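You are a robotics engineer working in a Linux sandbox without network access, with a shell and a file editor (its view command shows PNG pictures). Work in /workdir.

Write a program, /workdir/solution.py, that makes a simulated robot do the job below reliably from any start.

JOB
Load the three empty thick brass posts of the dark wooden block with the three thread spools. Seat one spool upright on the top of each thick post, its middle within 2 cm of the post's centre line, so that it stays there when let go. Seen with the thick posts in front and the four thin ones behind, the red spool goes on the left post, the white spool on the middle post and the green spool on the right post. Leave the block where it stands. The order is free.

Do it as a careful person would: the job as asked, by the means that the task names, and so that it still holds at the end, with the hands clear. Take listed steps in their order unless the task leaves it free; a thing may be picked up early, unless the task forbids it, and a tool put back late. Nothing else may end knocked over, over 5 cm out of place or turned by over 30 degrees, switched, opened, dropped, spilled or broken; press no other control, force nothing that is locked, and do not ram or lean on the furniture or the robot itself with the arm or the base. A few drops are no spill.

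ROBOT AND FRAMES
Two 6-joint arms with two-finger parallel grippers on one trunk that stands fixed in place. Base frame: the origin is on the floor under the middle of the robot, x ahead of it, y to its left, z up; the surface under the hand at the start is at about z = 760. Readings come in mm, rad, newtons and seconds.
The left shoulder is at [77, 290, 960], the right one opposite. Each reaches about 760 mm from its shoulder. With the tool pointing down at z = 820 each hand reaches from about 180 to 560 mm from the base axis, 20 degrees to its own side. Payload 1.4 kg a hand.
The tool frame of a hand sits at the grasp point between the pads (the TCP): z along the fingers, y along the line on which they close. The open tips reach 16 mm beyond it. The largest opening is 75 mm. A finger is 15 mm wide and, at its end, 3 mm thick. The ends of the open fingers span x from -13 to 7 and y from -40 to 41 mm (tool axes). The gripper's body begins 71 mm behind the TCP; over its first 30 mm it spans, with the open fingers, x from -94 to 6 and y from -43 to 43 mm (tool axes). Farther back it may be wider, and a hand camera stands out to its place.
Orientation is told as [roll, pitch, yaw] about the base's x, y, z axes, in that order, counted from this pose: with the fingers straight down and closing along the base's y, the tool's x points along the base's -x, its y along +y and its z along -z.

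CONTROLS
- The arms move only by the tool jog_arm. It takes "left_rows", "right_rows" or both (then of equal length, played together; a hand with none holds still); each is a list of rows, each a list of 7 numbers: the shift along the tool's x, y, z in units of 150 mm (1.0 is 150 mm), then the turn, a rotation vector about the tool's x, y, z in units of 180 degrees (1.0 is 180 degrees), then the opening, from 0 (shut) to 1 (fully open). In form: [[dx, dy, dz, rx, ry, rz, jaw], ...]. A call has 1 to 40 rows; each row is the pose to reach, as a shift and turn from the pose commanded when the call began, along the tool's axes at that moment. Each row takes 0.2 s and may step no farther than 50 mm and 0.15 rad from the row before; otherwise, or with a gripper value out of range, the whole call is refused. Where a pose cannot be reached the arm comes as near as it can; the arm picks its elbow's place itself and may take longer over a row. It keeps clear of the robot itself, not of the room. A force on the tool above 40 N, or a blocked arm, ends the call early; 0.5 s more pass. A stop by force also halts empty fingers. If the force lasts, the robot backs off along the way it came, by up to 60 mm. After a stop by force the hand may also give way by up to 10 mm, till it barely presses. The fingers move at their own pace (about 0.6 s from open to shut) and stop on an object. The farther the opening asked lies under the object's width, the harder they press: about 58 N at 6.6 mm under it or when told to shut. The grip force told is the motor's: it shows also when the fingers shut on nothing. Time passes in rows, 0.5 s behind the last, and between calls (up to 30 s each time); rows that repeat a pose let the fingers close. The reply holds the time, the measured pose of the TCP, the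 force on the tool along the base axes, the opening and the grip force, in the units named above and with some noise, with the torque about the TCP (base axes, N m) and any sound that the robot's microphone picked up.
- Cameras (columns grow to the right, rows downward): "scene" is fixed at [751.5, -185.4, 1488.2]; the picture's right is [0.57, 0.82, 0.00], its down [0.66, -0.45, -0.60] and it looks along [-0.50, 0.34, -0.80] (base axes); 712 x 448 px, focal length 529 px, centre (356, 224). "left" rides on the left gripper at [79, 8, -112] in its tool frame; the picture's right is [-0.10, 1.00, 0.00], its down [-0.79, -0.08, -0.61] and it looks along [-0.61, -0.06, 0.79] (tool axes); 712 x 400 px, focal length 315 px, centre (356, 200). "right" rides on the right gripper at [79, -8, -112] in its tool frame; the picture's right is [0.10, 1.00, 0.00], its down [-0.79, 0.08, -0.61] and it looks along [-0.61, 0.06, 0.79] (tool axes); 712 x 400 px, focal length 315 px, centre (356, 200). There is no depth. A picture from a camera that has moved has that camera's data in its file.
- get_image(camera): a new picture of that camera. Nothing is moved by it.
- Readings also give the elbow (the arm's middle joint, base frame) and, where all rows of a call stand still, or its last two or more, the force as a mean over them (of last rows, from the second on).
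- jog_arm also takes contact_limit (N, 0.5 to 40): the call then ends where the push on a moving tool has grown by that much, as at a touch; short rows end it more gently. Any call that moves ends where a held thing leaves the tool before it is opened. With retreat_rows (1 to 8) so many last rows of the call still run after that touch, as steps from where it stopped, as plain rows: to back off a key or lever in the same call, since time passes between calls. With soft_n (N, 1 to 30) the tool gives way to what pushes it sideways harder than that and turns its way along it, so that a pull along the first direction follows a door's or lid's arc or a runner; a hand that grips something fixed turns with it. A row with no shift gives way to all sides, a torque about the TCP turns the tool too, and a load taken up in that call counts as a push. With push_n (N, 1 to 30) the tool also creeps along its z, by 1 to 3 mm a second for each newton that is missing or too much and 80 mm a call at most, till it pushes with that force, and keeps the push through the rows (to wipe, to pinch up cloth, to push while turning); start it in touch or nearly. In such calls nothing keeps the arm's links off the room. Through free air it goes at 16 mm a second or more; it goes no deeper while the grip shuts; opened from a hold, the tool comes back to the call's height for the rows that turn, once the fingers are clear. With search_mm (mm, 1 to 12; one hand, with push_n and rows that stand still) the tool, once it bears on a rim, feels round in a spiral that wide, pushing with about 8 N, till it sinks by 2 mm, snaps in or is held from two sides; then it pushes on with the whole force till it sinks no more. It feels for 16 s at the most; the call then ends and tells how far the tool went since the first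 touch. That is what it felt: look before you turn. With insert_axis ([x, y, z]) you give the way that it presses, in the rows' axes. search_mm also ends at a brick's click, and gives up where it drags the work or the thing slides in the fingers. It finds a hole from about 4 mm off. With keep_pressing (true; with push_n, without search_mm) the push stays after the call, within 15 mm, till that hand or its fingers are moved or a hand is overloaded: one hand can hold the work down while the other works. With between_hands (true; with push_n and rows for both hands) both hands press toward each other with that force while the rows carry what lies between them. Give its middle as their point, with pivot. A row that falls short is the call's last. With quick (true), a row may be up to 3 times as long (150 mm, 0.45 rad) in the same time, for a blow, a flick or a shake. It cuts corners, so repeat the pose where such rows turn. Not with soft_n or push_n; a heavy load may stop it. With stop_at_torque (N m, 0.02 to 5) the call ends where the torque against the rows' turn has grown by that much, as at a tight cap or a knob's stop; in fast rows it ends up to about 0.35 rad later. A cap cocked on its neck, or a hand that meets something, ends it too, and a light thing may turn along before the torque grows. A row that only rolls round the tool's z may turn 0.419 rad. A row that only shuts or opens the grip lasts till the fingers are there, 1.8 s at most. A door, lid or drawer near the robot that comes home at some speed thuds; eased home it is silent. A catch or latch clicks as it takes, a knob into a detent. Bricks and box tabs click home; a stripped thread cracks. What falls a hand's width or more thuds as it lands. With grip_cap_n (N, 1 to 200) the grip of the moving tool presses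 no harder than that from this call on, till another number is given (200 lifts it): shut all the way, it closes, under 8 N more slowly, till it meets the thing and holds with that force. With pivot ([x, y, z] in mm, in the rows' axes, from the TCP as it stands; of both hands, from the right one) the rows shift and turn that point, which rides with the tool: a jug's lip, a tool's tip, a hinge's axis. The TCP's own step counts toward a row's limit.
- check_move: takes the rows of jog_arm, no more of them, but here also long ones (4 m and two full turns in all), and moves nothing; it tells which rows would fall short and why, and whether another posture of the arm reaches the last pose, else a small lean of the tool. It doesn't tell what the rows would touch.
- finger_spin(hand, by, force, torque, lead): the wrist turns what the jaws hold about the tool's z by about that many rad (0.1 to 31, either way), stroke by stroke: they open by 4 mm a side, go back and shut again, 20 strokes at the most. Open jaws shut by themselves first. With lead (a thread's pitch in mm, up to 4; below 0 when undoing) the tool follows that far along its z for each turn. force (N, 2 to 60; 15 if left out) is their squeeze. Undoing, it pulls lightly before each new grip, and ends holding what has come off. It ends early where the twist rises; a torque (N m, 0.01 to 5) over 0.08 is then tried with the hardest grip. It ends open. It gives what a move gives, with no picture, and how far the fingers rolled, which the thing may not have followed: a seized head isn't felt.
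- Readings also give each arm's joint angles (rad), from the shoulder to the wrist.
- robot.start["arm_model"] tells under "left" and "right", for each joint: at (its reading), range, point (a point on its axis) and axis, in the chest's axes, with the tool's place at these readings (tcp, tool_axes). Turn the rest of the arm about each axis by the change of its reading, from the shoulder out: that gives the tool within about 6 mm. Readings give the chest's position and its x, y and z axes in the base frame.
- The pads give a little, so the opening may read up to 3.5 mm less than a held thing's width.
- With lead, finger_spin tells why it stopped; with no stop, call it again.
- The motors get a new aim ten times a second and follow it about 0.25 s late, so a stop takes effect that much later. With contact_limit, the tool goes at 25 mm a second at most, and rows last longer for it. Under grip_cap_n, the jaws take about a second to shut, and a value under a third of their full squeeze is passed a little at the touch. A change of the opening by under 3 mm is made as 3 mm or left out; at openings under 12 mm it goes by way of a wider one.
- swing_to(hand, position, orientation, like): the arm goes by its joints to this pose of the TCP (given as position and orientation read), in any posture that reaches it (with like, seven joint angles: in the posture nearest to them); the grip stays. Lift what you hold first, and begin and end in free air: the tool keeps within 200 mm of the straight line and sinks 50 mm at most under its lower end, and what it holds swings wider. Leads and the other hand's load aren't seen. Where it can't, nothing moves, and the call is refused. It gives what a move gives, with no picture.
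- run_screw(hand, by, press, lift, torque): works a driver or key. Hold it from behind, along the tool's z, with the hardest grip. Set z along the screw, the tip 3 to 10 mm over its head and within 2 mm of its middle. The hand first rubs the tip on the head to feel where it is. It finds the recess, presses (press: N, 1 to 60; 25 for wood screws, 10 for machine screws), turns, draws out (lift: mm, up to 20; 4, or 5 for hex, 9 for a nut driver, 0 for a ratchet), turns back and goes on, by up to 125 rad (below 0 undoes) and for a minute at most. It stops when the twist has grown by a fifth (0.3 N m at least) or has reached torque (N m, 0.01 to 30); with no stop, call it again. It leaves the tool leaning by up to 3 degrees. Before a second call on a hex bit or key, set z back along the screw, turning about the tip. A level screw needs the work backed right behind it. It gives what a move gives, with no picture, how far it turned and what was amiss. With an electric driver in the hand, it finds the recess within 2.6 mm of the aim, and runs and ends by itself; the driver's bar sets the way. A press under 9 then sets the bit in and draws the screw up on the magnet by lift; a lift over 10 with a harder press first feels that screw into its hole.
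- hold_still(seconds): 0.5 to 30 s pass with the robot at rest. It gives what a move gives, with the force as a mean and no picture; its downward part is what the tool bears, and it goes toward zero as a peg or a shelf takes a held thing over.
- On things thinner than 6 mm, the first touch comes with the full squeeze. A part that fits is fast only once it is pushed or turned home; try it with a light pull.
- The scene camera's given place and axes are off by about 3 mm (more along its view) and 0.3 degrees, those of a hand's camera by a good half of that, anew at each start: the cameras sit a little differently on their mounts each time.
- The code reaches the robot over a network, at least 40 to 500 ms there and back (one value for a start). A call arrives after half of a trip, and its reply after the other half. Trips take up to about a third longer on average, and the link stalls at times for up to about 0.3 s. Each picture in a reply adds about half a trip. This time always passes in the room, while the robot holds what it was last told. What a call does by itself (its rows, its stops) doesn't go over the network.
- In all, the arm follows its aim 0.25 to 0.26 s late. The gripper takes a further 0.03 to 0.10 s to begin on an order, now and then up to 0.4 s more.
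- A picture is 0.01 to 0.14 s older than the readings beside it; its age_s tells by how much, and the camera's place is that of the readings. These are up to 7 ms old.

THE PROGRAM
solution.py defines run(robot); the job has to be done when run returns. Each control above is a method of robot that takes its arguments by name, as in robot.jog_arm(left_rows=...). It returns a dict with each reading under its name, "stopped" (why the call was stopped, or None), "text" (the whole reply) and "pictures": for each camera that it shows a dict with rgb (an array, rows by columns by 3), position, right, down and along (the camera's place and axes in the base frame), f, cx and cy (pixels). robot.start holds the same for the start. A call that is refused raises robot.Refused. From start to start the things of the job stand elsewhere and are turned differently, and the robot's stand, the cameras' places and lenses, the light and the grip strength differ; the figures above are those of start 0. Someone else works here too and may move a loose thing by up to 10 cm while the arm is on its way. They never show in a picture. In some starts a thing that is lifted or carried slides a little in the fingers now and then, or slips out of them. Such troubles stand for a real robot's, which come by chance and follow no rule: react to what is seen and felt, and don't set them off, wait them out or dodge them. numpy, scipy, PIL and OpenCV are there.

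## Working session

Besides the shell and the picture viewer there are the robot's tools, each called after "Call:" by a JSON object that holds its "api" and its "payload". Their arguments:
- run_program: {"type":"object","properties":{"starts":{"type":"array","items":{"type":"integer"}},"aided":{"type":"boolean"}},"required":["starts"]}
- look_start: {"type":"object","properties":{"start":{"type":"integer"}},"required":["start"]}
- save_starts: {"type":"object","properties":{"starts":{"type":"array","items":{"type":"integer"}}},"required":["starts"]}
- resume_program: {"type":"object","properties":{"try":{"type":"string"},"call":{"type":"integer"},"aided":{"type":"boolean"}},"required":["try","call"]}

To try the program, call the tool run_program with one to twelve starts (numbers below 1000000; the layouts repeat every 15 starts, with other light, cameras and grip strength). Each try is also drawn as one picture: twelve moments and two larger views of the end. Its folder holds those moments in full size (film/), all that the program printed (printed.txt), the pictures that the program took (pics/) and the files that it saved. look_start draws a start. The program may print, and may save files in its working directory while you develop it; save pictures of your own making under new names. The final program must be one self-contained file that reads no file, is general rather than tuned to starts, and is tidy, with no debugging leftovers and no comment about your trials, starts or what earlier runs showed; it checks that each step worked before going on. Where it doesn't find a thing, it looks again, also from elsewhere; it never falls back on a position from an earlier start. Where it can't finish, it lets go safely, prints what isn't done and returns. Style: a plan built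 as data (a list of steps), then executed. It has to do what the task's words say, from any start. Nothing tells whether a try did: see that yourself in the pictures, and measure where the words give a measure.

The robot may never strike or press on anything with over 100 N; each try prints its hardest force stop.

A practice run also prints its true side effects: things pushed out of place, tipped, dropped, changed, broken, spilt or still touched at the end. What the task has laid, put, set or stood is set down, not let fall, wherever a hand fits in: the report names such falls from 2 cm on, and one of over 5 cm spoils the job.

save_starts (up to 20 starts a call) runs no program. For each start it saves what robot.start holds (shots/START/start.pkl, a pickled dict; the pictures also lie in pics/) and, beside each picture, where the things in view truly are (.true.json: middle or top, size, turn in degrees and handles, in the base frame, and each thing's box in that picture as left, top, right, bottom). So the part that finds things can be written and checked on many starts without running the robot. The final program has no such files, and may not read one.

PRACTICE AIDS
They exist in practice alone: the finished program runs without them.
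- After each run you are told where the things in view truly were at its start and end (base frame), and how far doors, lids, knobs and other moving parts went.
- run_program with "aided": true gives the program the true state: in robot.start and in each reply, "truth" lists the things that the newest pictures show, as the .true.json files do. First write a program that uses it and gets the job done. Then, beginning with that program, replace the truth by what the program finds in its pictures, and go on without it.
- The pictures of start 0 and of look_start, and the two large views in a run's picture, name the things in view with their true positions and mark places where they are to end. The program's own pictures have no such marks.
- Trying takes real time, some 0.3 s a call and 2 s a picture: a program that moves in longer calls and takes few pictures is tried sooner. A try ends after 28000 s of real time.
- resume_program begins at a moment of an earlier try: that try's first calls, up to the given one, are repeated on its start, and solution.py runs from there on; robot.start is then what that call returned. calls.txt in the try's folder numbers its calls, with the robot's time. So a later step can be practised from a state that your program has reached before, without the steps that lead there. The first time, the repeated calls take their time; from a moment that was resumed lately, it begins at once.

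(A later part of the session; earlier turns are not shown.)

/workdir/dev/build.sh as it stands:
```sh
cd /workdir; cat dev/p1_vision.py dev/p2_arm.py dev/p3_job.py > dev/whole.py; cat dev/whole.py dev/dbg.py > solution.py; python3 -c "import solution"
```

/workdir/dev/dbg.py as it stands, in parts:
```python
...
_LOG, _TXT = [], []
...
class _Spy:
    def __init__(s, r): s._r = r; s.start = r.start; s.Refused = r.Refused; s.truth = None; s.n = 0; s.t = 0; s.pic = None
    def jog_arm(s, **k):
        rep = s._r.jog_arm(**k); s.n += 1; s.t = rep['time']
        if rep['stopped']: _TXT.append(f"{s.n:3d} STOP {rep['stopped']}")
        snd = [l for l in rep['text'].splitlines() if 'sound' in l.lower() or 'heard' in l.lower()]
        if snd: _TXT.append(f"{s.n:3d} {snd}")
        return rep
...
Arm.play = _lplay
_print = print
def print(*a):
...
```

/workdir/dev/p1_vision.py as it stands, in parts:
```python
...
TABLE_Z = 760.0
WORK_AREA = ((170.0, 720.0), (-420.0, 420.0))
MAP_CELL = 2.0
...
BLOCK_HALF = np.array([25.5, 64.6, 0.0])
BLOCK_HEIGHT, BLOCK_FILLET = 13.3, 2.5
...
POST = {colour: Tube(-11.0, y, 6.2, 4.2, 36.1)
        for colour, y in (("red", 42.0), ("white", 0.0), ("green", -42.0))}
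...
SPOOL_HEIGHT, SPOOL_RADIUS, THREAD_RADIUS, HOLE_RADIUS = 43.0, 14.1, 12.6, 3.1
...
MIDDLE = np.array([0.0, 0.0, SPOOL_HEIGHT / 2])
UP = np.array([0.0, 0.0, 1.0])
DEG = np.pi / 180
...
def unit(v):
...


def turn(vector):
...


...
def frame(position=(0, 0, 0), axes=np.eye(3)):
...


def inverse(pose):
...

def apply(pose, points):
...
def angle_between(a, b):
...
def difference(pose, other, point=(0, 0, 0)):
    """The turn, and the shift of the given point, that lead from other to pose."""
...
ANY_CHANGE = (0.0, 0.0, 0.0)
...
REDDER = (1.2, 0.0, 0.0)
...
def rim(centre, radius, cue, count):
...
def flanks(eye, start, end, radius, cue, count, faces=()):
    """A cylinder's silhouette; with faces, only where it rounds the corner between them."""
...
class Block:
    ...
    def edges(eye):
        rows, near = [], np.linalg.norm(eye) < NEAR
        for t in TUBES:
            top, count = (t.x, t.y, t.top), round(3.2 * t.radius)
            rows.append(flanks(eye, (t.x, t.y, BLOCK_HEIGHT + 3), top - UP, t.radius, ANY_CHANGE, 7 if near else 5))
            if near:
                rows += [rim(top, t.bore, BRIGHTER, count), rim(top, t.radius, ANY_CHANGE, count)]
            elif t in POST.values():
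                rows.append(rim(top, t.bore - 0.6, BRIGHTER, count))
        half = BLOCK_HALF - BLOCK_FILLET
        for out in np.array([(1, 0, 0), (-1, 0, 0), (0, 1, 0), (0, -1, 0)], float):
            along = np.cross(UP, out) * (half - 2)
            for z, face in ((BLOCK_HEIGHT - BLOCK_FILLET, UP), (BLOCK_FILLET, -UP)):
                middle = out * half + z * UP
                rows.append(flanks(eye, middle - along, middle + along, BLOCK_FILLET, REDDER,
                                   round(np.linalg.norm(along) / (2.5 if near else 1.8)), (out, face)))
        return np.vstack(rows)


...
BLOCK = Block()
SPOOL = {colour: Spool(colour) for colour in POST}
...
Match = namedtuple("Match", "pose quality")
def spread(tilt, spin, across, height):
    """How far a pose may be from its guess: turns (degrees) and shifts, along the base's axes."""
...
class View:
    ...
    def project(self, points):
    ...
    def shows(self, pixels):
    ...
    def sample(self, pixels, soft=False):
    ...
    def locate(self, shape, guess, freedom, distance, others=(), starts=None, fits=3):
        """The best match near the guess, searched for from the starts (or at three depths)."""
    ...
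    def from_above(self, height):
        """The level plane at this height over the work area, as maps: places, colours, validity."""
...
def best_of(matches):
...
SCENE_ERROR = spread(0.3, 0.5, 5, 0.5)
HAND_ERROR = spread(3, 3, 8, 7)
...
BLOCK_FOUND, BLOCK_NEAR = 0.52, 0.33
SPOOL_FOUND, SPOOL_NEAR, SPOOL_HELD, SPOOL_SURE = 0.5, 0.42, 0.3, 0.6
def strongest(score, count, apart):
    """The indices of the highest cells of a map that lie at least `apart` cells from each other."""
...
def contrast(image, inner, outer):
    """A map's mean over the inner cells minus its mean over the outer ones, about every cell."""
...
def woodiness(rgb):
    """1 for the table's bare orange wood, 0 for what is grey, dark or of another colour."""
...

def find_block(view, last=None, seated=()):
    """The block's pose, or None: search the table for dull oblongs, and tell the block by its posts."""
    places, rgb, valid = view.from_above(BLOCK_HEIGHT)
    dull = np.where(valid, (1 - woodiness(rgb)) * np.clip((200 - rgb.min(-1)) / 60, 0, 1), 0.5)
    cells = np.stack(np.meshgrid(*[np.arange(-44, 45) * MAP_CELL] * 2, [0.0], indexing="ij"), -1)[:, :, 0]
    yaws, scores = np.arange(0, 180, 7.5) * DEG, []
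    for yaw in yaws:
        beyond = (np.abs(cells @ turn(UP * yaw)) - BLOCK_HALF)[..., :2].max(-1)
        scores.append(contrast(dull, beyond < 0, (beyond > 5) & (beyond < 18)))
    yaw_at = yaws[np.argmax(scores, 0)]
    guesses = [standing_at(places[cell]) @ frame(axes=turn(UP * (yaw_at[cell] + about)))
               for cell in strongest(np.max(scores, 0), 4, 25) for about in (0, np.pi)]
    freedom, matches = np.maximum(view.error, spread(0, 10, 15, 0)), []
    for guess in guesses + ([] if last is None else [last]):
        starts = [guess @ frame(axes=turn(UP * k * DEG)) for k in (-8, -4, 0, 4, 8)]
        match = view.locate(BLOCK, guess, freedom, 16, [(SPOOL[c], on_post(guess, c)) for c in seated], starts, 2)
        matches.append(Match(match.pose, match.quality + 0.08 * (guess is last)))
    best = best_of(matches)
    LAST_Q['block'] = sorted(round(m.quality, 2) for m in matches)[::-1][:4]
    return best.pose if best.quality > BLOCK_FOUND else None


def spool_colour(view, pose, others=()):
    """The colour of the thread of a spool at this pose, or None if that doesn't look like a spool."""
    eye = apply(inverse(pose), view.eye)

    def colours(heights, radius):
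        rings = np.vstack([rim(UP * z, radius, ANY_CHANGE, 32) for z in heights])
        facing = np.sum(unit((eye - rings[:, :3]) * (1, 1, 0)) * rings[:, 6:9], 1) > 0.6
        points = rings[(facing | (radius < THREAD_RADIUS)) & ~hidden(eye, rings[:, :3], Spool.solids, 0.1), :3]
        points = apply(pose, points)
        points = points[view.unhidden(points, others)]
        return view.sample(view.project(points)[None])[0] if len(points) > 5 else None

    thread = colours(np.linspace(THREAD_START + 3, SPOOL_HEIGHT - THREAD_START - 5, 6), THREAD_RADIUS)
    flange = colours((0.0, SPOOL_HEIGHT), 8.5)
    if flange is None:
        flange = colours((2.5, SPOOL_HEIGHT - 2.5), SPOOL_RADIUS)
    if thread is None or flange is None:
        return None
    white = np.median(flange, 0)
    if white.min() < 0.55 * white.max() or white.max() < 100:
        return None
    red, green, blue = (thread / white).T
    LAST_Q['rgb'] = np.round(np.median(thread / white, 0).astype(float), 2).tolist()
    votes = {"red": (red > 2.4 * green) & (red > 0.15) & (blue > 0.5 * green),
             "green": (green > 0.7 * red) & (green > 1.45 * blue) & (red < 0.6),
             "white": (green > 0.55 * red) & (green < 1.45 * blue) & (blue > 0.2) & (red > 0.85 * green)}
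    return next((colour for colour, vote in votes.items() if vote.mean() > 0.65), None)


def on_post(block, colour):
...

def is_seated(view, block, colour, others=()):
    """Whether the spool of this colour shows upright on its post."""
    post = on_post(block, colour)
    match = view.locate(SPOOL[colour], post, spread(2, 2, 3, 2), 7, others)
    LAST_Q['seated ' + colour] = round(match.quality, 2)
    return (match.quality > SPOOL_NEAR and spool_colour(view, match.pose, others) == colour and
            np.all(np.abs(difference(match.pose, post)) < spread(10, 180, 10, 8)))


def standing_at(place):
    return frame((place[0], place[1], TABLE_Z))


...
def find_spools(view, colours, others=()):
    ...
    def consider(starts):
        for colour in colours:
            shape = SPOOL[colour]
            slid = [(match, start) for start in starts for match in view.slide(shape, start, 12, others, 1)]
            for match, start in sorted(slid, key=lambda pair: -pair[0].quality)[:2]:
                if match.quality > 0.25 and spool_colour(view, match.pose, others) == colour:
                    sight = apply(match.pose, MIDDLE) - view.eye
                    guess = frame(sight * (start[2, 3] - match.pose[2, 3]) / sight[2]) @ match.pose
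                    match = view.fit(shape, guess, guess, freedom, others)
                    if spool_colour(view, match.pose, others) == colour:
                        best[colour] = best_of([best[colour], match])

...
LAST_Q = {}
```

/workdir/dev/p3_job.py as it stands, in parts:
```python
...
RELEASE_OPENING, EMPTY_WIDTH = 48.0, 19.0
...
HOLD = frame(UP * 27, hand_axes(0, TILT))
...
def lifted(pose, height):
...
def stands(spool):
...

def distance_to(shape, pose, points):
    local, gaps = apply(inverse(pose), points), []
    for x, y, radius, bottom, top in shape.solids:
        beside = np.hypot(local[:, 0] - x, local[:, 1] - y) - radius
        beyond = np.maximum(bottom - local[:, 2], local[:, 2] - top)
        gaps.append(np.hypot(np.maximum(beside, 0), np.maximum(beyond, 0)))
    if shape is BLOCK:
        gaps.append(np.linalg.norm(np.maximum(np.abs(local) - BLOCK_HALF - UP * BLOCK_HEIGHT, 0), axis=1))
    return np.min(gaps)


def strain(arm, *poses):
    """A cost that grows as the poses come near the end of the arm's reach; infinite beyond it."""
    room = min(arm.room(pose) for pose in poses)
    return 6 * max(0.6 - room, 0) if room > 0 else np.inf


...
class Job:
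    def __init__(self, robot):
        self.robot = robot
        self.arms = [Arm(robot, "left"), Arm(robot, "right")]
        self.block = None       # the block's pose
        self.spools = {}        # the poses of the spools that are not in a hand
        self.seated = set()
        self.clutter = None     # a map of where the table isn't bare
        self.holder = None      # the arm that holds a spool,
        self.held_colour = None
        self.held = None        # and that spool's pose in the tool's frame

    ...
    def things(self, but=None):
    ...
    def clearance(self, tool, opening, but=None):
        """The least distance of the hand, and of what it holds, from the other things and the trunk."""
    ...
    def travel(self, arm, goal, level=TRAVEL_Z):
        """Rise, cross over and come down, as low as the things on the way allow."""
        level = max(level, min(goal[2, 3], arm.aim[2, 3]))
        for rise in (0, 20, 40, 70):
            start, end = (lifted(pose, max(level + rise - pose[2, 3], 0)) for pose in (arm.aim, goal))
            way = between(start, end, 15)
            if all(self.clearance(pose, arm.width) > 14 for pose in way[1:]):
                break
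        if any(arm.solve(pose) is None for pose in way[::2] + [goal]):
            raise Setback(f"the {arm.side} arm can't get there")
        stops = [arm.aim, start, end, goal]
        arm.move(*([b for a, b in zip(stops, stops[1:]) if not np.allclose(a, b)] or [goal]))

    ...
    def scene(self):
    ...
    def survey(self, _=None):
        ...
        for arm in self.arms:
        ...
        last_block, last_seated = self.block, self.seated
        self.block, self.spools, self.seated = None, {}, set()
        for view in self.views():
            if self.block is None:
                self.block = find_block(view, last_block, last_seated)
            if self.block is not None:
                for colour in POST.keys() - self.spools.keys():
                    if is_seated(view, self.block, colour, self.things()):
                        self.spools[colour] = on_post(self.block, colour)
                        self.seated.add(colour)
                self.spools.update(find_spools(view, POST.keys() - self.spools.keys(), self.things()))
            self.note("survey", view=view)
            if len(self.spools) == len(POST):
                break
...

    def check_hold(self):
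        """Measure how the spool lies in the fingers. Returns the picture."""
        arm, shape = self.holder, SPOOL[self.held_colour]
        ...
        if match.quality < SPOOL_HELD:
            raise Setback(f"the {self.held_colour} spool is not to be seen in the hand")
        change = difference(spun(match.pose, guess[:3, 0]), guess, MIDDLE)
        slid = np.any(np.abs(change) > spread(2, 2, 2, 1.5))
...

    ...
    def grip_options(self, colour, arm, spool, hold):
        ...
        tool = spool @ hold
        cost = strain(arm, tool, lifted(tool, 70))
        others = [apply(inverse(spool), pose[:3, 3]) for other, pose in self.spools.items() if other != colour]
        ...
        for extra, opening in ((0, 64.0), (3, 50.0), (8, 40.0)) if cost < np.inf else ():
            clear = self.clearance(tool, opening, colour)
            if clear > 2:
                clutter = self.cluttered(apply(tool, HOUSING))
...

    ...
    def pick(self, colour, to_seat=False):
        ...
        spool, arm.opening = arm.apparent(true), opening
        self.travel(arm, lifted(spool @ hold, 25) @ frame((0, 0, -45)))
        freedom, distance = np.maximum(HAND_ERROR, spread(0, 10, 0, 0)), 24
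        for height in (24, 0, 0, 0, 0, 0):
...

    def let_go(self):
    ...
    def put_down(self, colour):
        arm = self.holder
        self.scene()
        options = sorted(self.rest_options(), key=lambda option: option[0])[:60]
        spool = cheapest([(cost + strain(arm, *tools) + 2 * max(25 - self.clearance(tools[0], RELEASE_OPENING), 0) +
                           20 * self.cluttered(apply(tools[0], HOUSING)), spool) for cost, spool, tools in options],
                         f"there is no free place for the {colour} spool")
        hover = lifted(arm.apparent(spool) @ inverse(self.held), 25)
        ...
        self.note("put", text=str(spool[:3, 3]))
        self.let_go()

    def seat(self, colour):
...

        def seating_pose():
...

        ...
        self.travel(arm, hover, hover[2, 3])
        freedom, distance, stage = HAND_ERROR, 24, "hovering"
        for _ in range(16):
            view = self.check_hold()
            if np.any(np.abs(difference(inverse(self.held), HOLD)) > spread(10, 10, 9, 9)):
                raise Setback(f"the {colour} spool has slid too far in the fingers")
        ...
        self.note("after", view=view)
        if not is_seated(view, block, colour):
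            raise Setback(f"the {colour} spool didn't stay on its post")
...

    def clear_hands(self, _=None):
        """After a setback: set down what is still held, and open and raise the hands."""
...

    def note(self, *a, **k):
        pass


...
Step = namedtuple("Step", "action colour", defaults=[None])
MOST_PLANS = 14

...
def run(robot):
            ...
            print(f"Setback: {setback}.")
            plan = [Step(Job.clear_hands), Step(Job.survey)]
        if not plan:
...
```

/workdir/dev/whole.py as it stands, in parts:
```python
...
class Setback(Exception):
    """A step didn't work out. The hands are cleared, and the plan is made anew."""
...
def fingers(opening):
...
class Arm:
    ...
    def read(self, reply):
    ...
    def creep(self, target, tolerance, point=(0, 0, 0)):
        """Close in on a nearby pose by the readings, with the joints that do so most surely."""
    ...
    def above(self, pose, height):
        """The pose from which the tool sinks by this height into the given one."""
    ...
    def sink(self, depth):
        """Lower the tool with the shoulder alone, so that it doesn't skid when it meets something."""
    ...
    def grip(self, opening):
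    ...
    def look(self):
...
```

```bash
cd /workdir && python3 - <<'EOF'
p=open('/workdir/dev/p1_vision.py').read()
p=p.replace('''                middle = out * half + z * UP
                rows.append(flanks(eye, middle - along, middle + along, BLOCK_FILLET, REDDER,
                                   round(np.linalg.norm(along) / (2.5 if near else 1.8)), (out, face)))
''','''                middle = out * half + z * UP
                if face[2] > 0 or unit(eye - middle) @ out > 0.3:   # seen at a slant, a side mirrors the table
                    rows.append(flanks(eye, middle - along, middle + along, BLOCK_FILLET, REDDER,
                                       round(np.linalg.norm(along) / (2.5 if near else 1.8)), (out, face)))
''')
p=p.replace("WORK_AREA = ((170.0, 720.0)","WORK_AREA = ((190.0, 720.0)")
a=p.index('def find_block'); b=p.index('def spool_colour')
p=p[:a]+'''def find_block(view, last=None, seated=()):
    """The block's pose, or None. Unless it is still where it last was, the table is searched for dull
    oblongs, and the block is told from the others by its posts and by the spools that it carries."""
    def match_at(guess, freedom, distance, angles=(0,)):
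        starts = [guess @ frame(axes=turn(UP * angle * DEG)) for angle in angles]
        load = [(SPOOL[colour], on_post(guess, colour)) for colour in seated]
        return view.locate(BLOCK, guess, freedom, distance, load, starts, 2)

    if last is not None:
        match = match_at(last, view.error, 5)
        LAST_Q['last'] = round(match.quality, 2)
        if match.quality > BLOCK_NEAR and np.all(np.abs(difference(match.pose, last)) < spread(2, 2, 3, 3)):
            return match.pose
    places, rgb, valid = view.from_above(BLOCK_HEIGHT)
    dull = np.where(valid, (1 - woodiness(rgb)) * np.clip((200 - rgb.min(-1)) / 60, 0, 1), 0.5)
    cells = np.stack(np.meshgrid(*[np.arange(-44, 45) * MAP_CELL] * 2, [0.0], indexing="ij"), -1)[:, :, 0]
    yaws, scores = np.arange(0, 180, 7.5) * DEG, []
    for yaw in yaws:
        beyond = (np.abs(cells @ turn(UP * yaw)) - BLOCK_HALF)[..., :2].max(-1)
        scores.append(contrast(dull, beyond < 0, (beyond > 5) & (beyond < 18)))
    yaw_at = yaws[np.argmax(scores, 0)]
    guesses = [standing_at(places[cell]) @ frame(axes=turn(UP * (yaw_at[cell] + about)))
               for cell in strongest(np.max(scores, 0), 5, 25) for about in (0, np.pi)]
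    freedom = np.maximum(view.error, spread(0, 10, 15, 0))
    matches = [match_at(guess, freedom, 16, (-8, -4, 0, 4, 8)) for guess in guesses]
    matches = [Match(pose, quality + 0.12 * sum(is_seated(view, pose, colour) for colour in seated))
               for pose, quality in matches if quality > BLOCK_NEAR]
    LAST_Q['block'] = sorted(round(m.quality, 2) for m in matches)[::-1][:4]
    best = best_of(matches)
    return best.pose if best.quality > BLOCK_FOUND else None


'''+p[b:]
a=p.index('def is_seated'); b=p.index('def standing_at')
p=p[:a]+'''def is_seated(view, block, colour, expected=False, others=()):
    """Whether a spool shows upright on this colour's post; unless it is expected there, in that colour."""
    post = on_post(block, colour)
    match = view.locate(SPOOL[colour], post, spread(2, 2, 3, 2), 7, others)
    LAST_Q['seated ' + colour] = round(match.quality, 2)
    return (match.quality > SPOOL_NEAR and np.all(np.abs(difference(match.pose, post)) < spread(10, 180, 10, 8))
            and (expected or spool_colour(view, match.pose, others) == colour))


def is_gone(view, spool):
    """Whether the bare table shows where the top of a standing spool should be."""
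    pixels = view.project(apply(spool, rim(UP * SPOOL_HEIGHT, 7.0, ANY_CHANGE, 12)[:, :3]))
    return view.shows(pixels).all() and woodiness(view.sample(pixels[None])).mean() > 0.6


def distance_to(shape, pose, points):
    local, gaps = apply(inverse(pose), points), []
    for x, y, radius, bottom, top in shape.solids:
        beside = np.hypot(local[:, 0] - x, local[:, 1] - y) - radius
        beyond = np.maximum(bottom - local[:, 2], local[:, 2] - top)
        gaps.append(np.hypot(np.maximum(beside, 0), np.maximum(beyond, 0)))
    if shape is BLOCK:
        gaps.append(np.linalg.norm(np.maximum(np.abs(local) - BLOCK_HALF - UP * BLOCK_HEIGHT, 0), axis=1))
    return np.min(gaps)


'''+p[b:]
p=p.replace('''                    if spool_colour(view, match.pose, others) == colour:
                        best[colour]''','''                    middle = apply(match.pose, [MIDDLE])
                    if (spool_colour(view, match.pose, others) == colour and
                            all(distance_to(*other, middle) > 8 for other in others)):
                        best[colour]''')
open('/workdir/dev/p1_vision.py','w').write(p)

p=open('/workdir/dev/p3_job.py').read()
a=p.index('def distance_to'); b=p.index('def strain')
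p=p[:a]+p[b:]
p=p.replace('''            if all(self.clearance(pose, arm.width) > 14 for pose in way[1:]):''','''            if all(self.clearance(frame(-arm.error[3:]) @ pose, arm.width) > 14 for pose in way[1:]):''')
p=p.replace('''                for colour in POST.keys() - self.spools.keys():
                    if is_seated(view, self.block, colour, self.things()):
''','''                for colour in POST.keys() - self.spools.keys():
                    others = [(SPOOL[c], on_post(self.block, c)) for c in last_seated - {colour}]
                    if is_seated(view, self.block, colour, colour in last_seated, others):
''')
p=p.replace('''        if self.block is None:
            raise Setback("the block is not to be seen")
''','''        if self.block is None:
            self.block, self.seated = last_block, last_seated
            self.spools = {colour: on_post(last_block, colour) for colour in last_seated}
            raise Setback("the block is not to be seen")
''')
p=p.replace('''        """Measure how the spool lies in the fingers. Returns the picture."""''','''        """Measure how the spool lies in the fingers. Returns the picture, or None if it doesn't tell."""''')
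p=p.replace('''            raise Setback(f"the {self.held_colour} spool is not to be seen in the hand")
''','''            return None
''')
p=p.replace('''            view = self.check_hold()
            if np.any(np.abs(difference(inverse(self.held), HOLD))''','''            view = self.check_hold()
            if view is None or np.any(np.abs(difference(inverse(self.held), HOLD))''')
p=p.replace('''            clear = self.clearance(tool, opening, colour)
            if clear > 2:''','''            clear = min(self.clearance(pose, opening, colour) for pose in (tool, approach(tool)))
            if clear > 2:''')
p=p.replace('''def strain(arm''','''def approach(tool):
    """The pose from which the hand looks at a spool before it comes down round it."""
    return lifted(tool, 25) @ frame((0, 0, -45))


def strain(arm''')
p=p.replace("strain(arm, tool, lifted(tool, 70))","strain(arm, tool, approach(tool))")
p=p.replace('''        self.travel(arm, lifted(spool @ hold, 25) @ frame((0, 0, -45)))
''','''        self.travel(arm, approach(spool @ hold))
        view = self.scene()
        for other, pose in self.spools.items():
            if other != colour and other in self.in_sight and stands(pose) and is_gone(view, pose):
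                raise Setback(f"the {other} spool is no longer where it was")
''')
p=p.replace('''        self.seated = set()
        self.clutter''','''        self.seated = set()
        self.in_sight = set()   # the spools that the scene camera has found
        self.clutter''')
p=p.replace('''        self.block, self.spools, self.seated = None, {}, set()
''','''        self.block, self.spools, self.seated, self.in_sight = None, {}, set(), set()
''')
p=p.replace('''            self.note("survey", view=view)
''','''            if view.error is SCENE_ERROR:
                self.in_sight = set(self.spools)
            self.note("survey", view=view)
''')
p=p.replace('''            self.holder = None
            raise Setback(f"the fingers missed''','''            self.holder = None
            arm.grip(opening)
            raise Setback(f"the fingers missed''')
a=p.index('        freedom, distance, stage = HAND_ERROR'); b=p.index('        self.let_go()\n        view = arm.look()')
p=p[:a]+'''        first, stage = block, "hovering"
        for _ in range(16):
            view = self.check_hold()
            if view is None or np.any(np.abs(difference(inverse(self.held), HOLD)) > spread(10, 10, 9, 9)):
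                raise Setback(f"the {colour} spool has slid too far in the fingers")
            others = [(SPOOL[colour], arm.pose @ self.held)] + [(SPOOL[c], on_post(block, c)) for c in self.seated]
            if stage == "hovering":
                match = view.locate(BLOCK, first, HAND_ERROR, 24, others, fits=5)
                first = match.pose
            else:
                match = view.locate(BLOCK, first, spread(0.5, 0.5, 2, 1.5), 6, others)
            if match.quality < BLOCK_NEAR:
                raise Setback("the block is no longer where it was")
            block = match.pose
            spool = inverse(on_post(block, colour)) @ arm.pose @ self.held
            self.note("seat", match=match, spool=spool, gap=stage, view=view, others=others)
            height, upright = spool[2, 3], angle_between(spool[:3, 2], UP) < 3.5 * DEG
            off = np.hypot(*difference(arm.above(seating_pose(), height), arm.pose, self.held[:3, 3])[3:5])
            if stage == "down" and off < 2.0 and height < 2.5 and upright:
                break
            if stage != "hovering" and off < 1.2 and height < 8 and upright:
                stage = "down"
                arm.sink(max(height, 0) + 1.0)
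                continue
            if stage == "down":
                arm.sink(-4.0)
            gap, tolerance = (12, spread(2, 4, 1.5, 3)) if stage == "hovering" or off > 5 else (5, spread(1.8, 4, 0.6, 1.8))
            stage = "aligning"
            arm.creep(arm.above(seating_pose(), gap), tolerance, self.held[:3, 3])
        else:
            raise Setback(f"the {colour} spool doesn't settle over its post")
'''+p[b:]
p=p.replace("if not is_seated(view, block, colour):","if not is_seated(view, block, colour, expected=True):")
a=p.index('    def clear_hands'); b=p.index('    def note')
p=p[:a]+'''    def free_hand(self, _=None):
        """After a setback, set down what is still held."""
        if self.holder and self.holder.width > EMPTY_WIDTH:
            self.put_down(self.held_colour)
        self.holder = None

'''+p[b:]
p=p.replace('''        arm = self.holder
        self.scene()
''','''        arm = self.holder
        block = find_block(self.scene(), self.block, self.seated)
        if block is not None:
            self.block = block
            self.spools.update({seated: on_post(block, seated) for seated in self.seated})
''')
p=p.replace("Job.clear_hands","Job.free_hand").replace("MOST_PLANS = 14","MOST_PLANS = 20")
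open('/workdir/dev/p3_job.py','w').write(p)
d=open('/workdir/dev/dbg.py').read()
d=d.replace('''        rep = s._r.jog_arm(**k); s.n += 1''','''        key = next(iter(k)); rows = k[key]
        if s.armed and rows[0][6] == 0 and len(rows) >= 4:
            s.armed = False; at = _RNG.integers(0, len(rows))
            for r in rows[at:at + 4]: r[6] = 0.5
            s._r.jog_arm(**k); s.n += 1; _TXT.append(f'{s.n} SABOTAGE row {at} of {len(rows)}')
            k = {key: [[0, 0, 0, 0, 0, 0, 0]] * 4}
        rep = s._r.jog_arm(**k); s.n += 1''')
d=d.replace("s.pic = None\n","s.pic = None; s.armed = False\n")
d=d.replace("_print = print","""_RNG = np.random.default_rng()
SABOTAGE = []
_seat = Job.seat
def _sseat(self, colour):
    if colour in SABOTAGE: SABOTAGE.remove(colour); self.robot.armed = True
    _seat(self, colour)
Job.seat = _sseat
_print = print""")
open('/workdir/dev/dbg.py','w').write(d)
EOF
sh dev/build.sh;  (python3 dev/t_scene.py scene $(seq 0 17) > /tmp/o1 &  python3 dev/t_scene.py scene $(seq 18 34) > /tmp/o2; wait); cat /tmp/o1 /tmp/o2 | sed 's/ | .*seated/ /' | cut -c1-50 | paste - -; grep -c MISSING /tmp/o1 /tmp/o2
```

```text
0 B [0.73 0.45] 2.3 0.3  []0.12 2s	1 B [0.76 0.44] 5.4 0.7  []0.1 2s
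2 B [0.72 0.44 0.35] 3.6 -0.1  []0.12 2s	3 B [0.73 0.44] 3.9 -0.1  []0.2 2s
4 B [0.76 0.47 0.42 0.35] 2.6 0.0  []0.12 2s	5 B [0.81 0.37] 5.6 0.1  []0.12 2s
6 B [0.78 0.45 0.41] 1.9 -0.0  []0.08 2s	7 B [0.69 0.41 0.39] 2.8 -0.4  []0.22 2s
8 B [0.79] 0.5 -0.4  []0.14 2s	9 B [0.69 0.46 0.46 0.4] 4.5 -0.5  []0.25 2s
10 B [0.74 0.38] 4.4 0.1  []0.09 2s	11 B [0.8 0.45 0.4 0.39] 3.3 -0.1  []0.22 2s
12 B [0.69] 3.9 -0.4  []0.11 2s	13 B [0.84] 1.1 0.4  []0.12 2s
14 B [0.79 0.46 0.44 0.4] 1.7 -0.1  []0.22 2s	15 B [0.64 0.44 0.42 0.4] 9.2 0.8  []0.2 2s
16 B [0.71 0.43 0.42 0.41] 0.3 0.3  []0.12 2s	17 B [0.79 0.45 0.39 0.34] 2.6 -0.1  []0.09 2s
18 B [0.8 0.5 0.47 0.45] 3.2 -0.0  []0.12 2s	19 B [0.71 0.42 0.4] 1.0 0.1  []0.08 2s
20 B [0.66 0.43 0.43 0.42] 6.3 -0.0  []0.1 2s	21 B [0.7 0.41 0.36] 2.0 -0.1  []0.12 2s
22 B [0.65 0.45 0.38] 6.6 0.0  []0.29 5s	23 B [0.75 0.45 0.41 0.39] 4.5 -0.2  []0.14 2s
24 B [0.79 0.34] 5.6 0.1  []0.18 2s	25 B [0.76 0.44 0.42 0.41] 5.7 0.2  []0.15 2s
26 B [0.79 0.43 0.36] 5.7 0.1  []0.13 2s	27 B [0.68 0.33] 14.5 -0.5  []0.21 2s
28 B [0.8 0.51] 5.4 -0.3  []0.1 2s	29 B [0.73 0.54 0.52 0.44] 0.9 -0.1  []0.21 5s
30 B [0.73 0.47 0.47 0.42] 1.3 -0.2  []0.1 2s	31 B [0.74 0.45 0.44 0.44] 1.0 -0.0  []0.11 2s
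32 B [0.79 0.49 0.45 0.35] 0.9 0.3  []0.11 2s	33 B [0.67 0.45 0.42 0.41] 3.0 0.4  []0.34 5s
34 B [0.77 0.46 0.39] 5.0 0.1  []0.14 5s	
/tmp/o1:0
/tmp/o2:0
```

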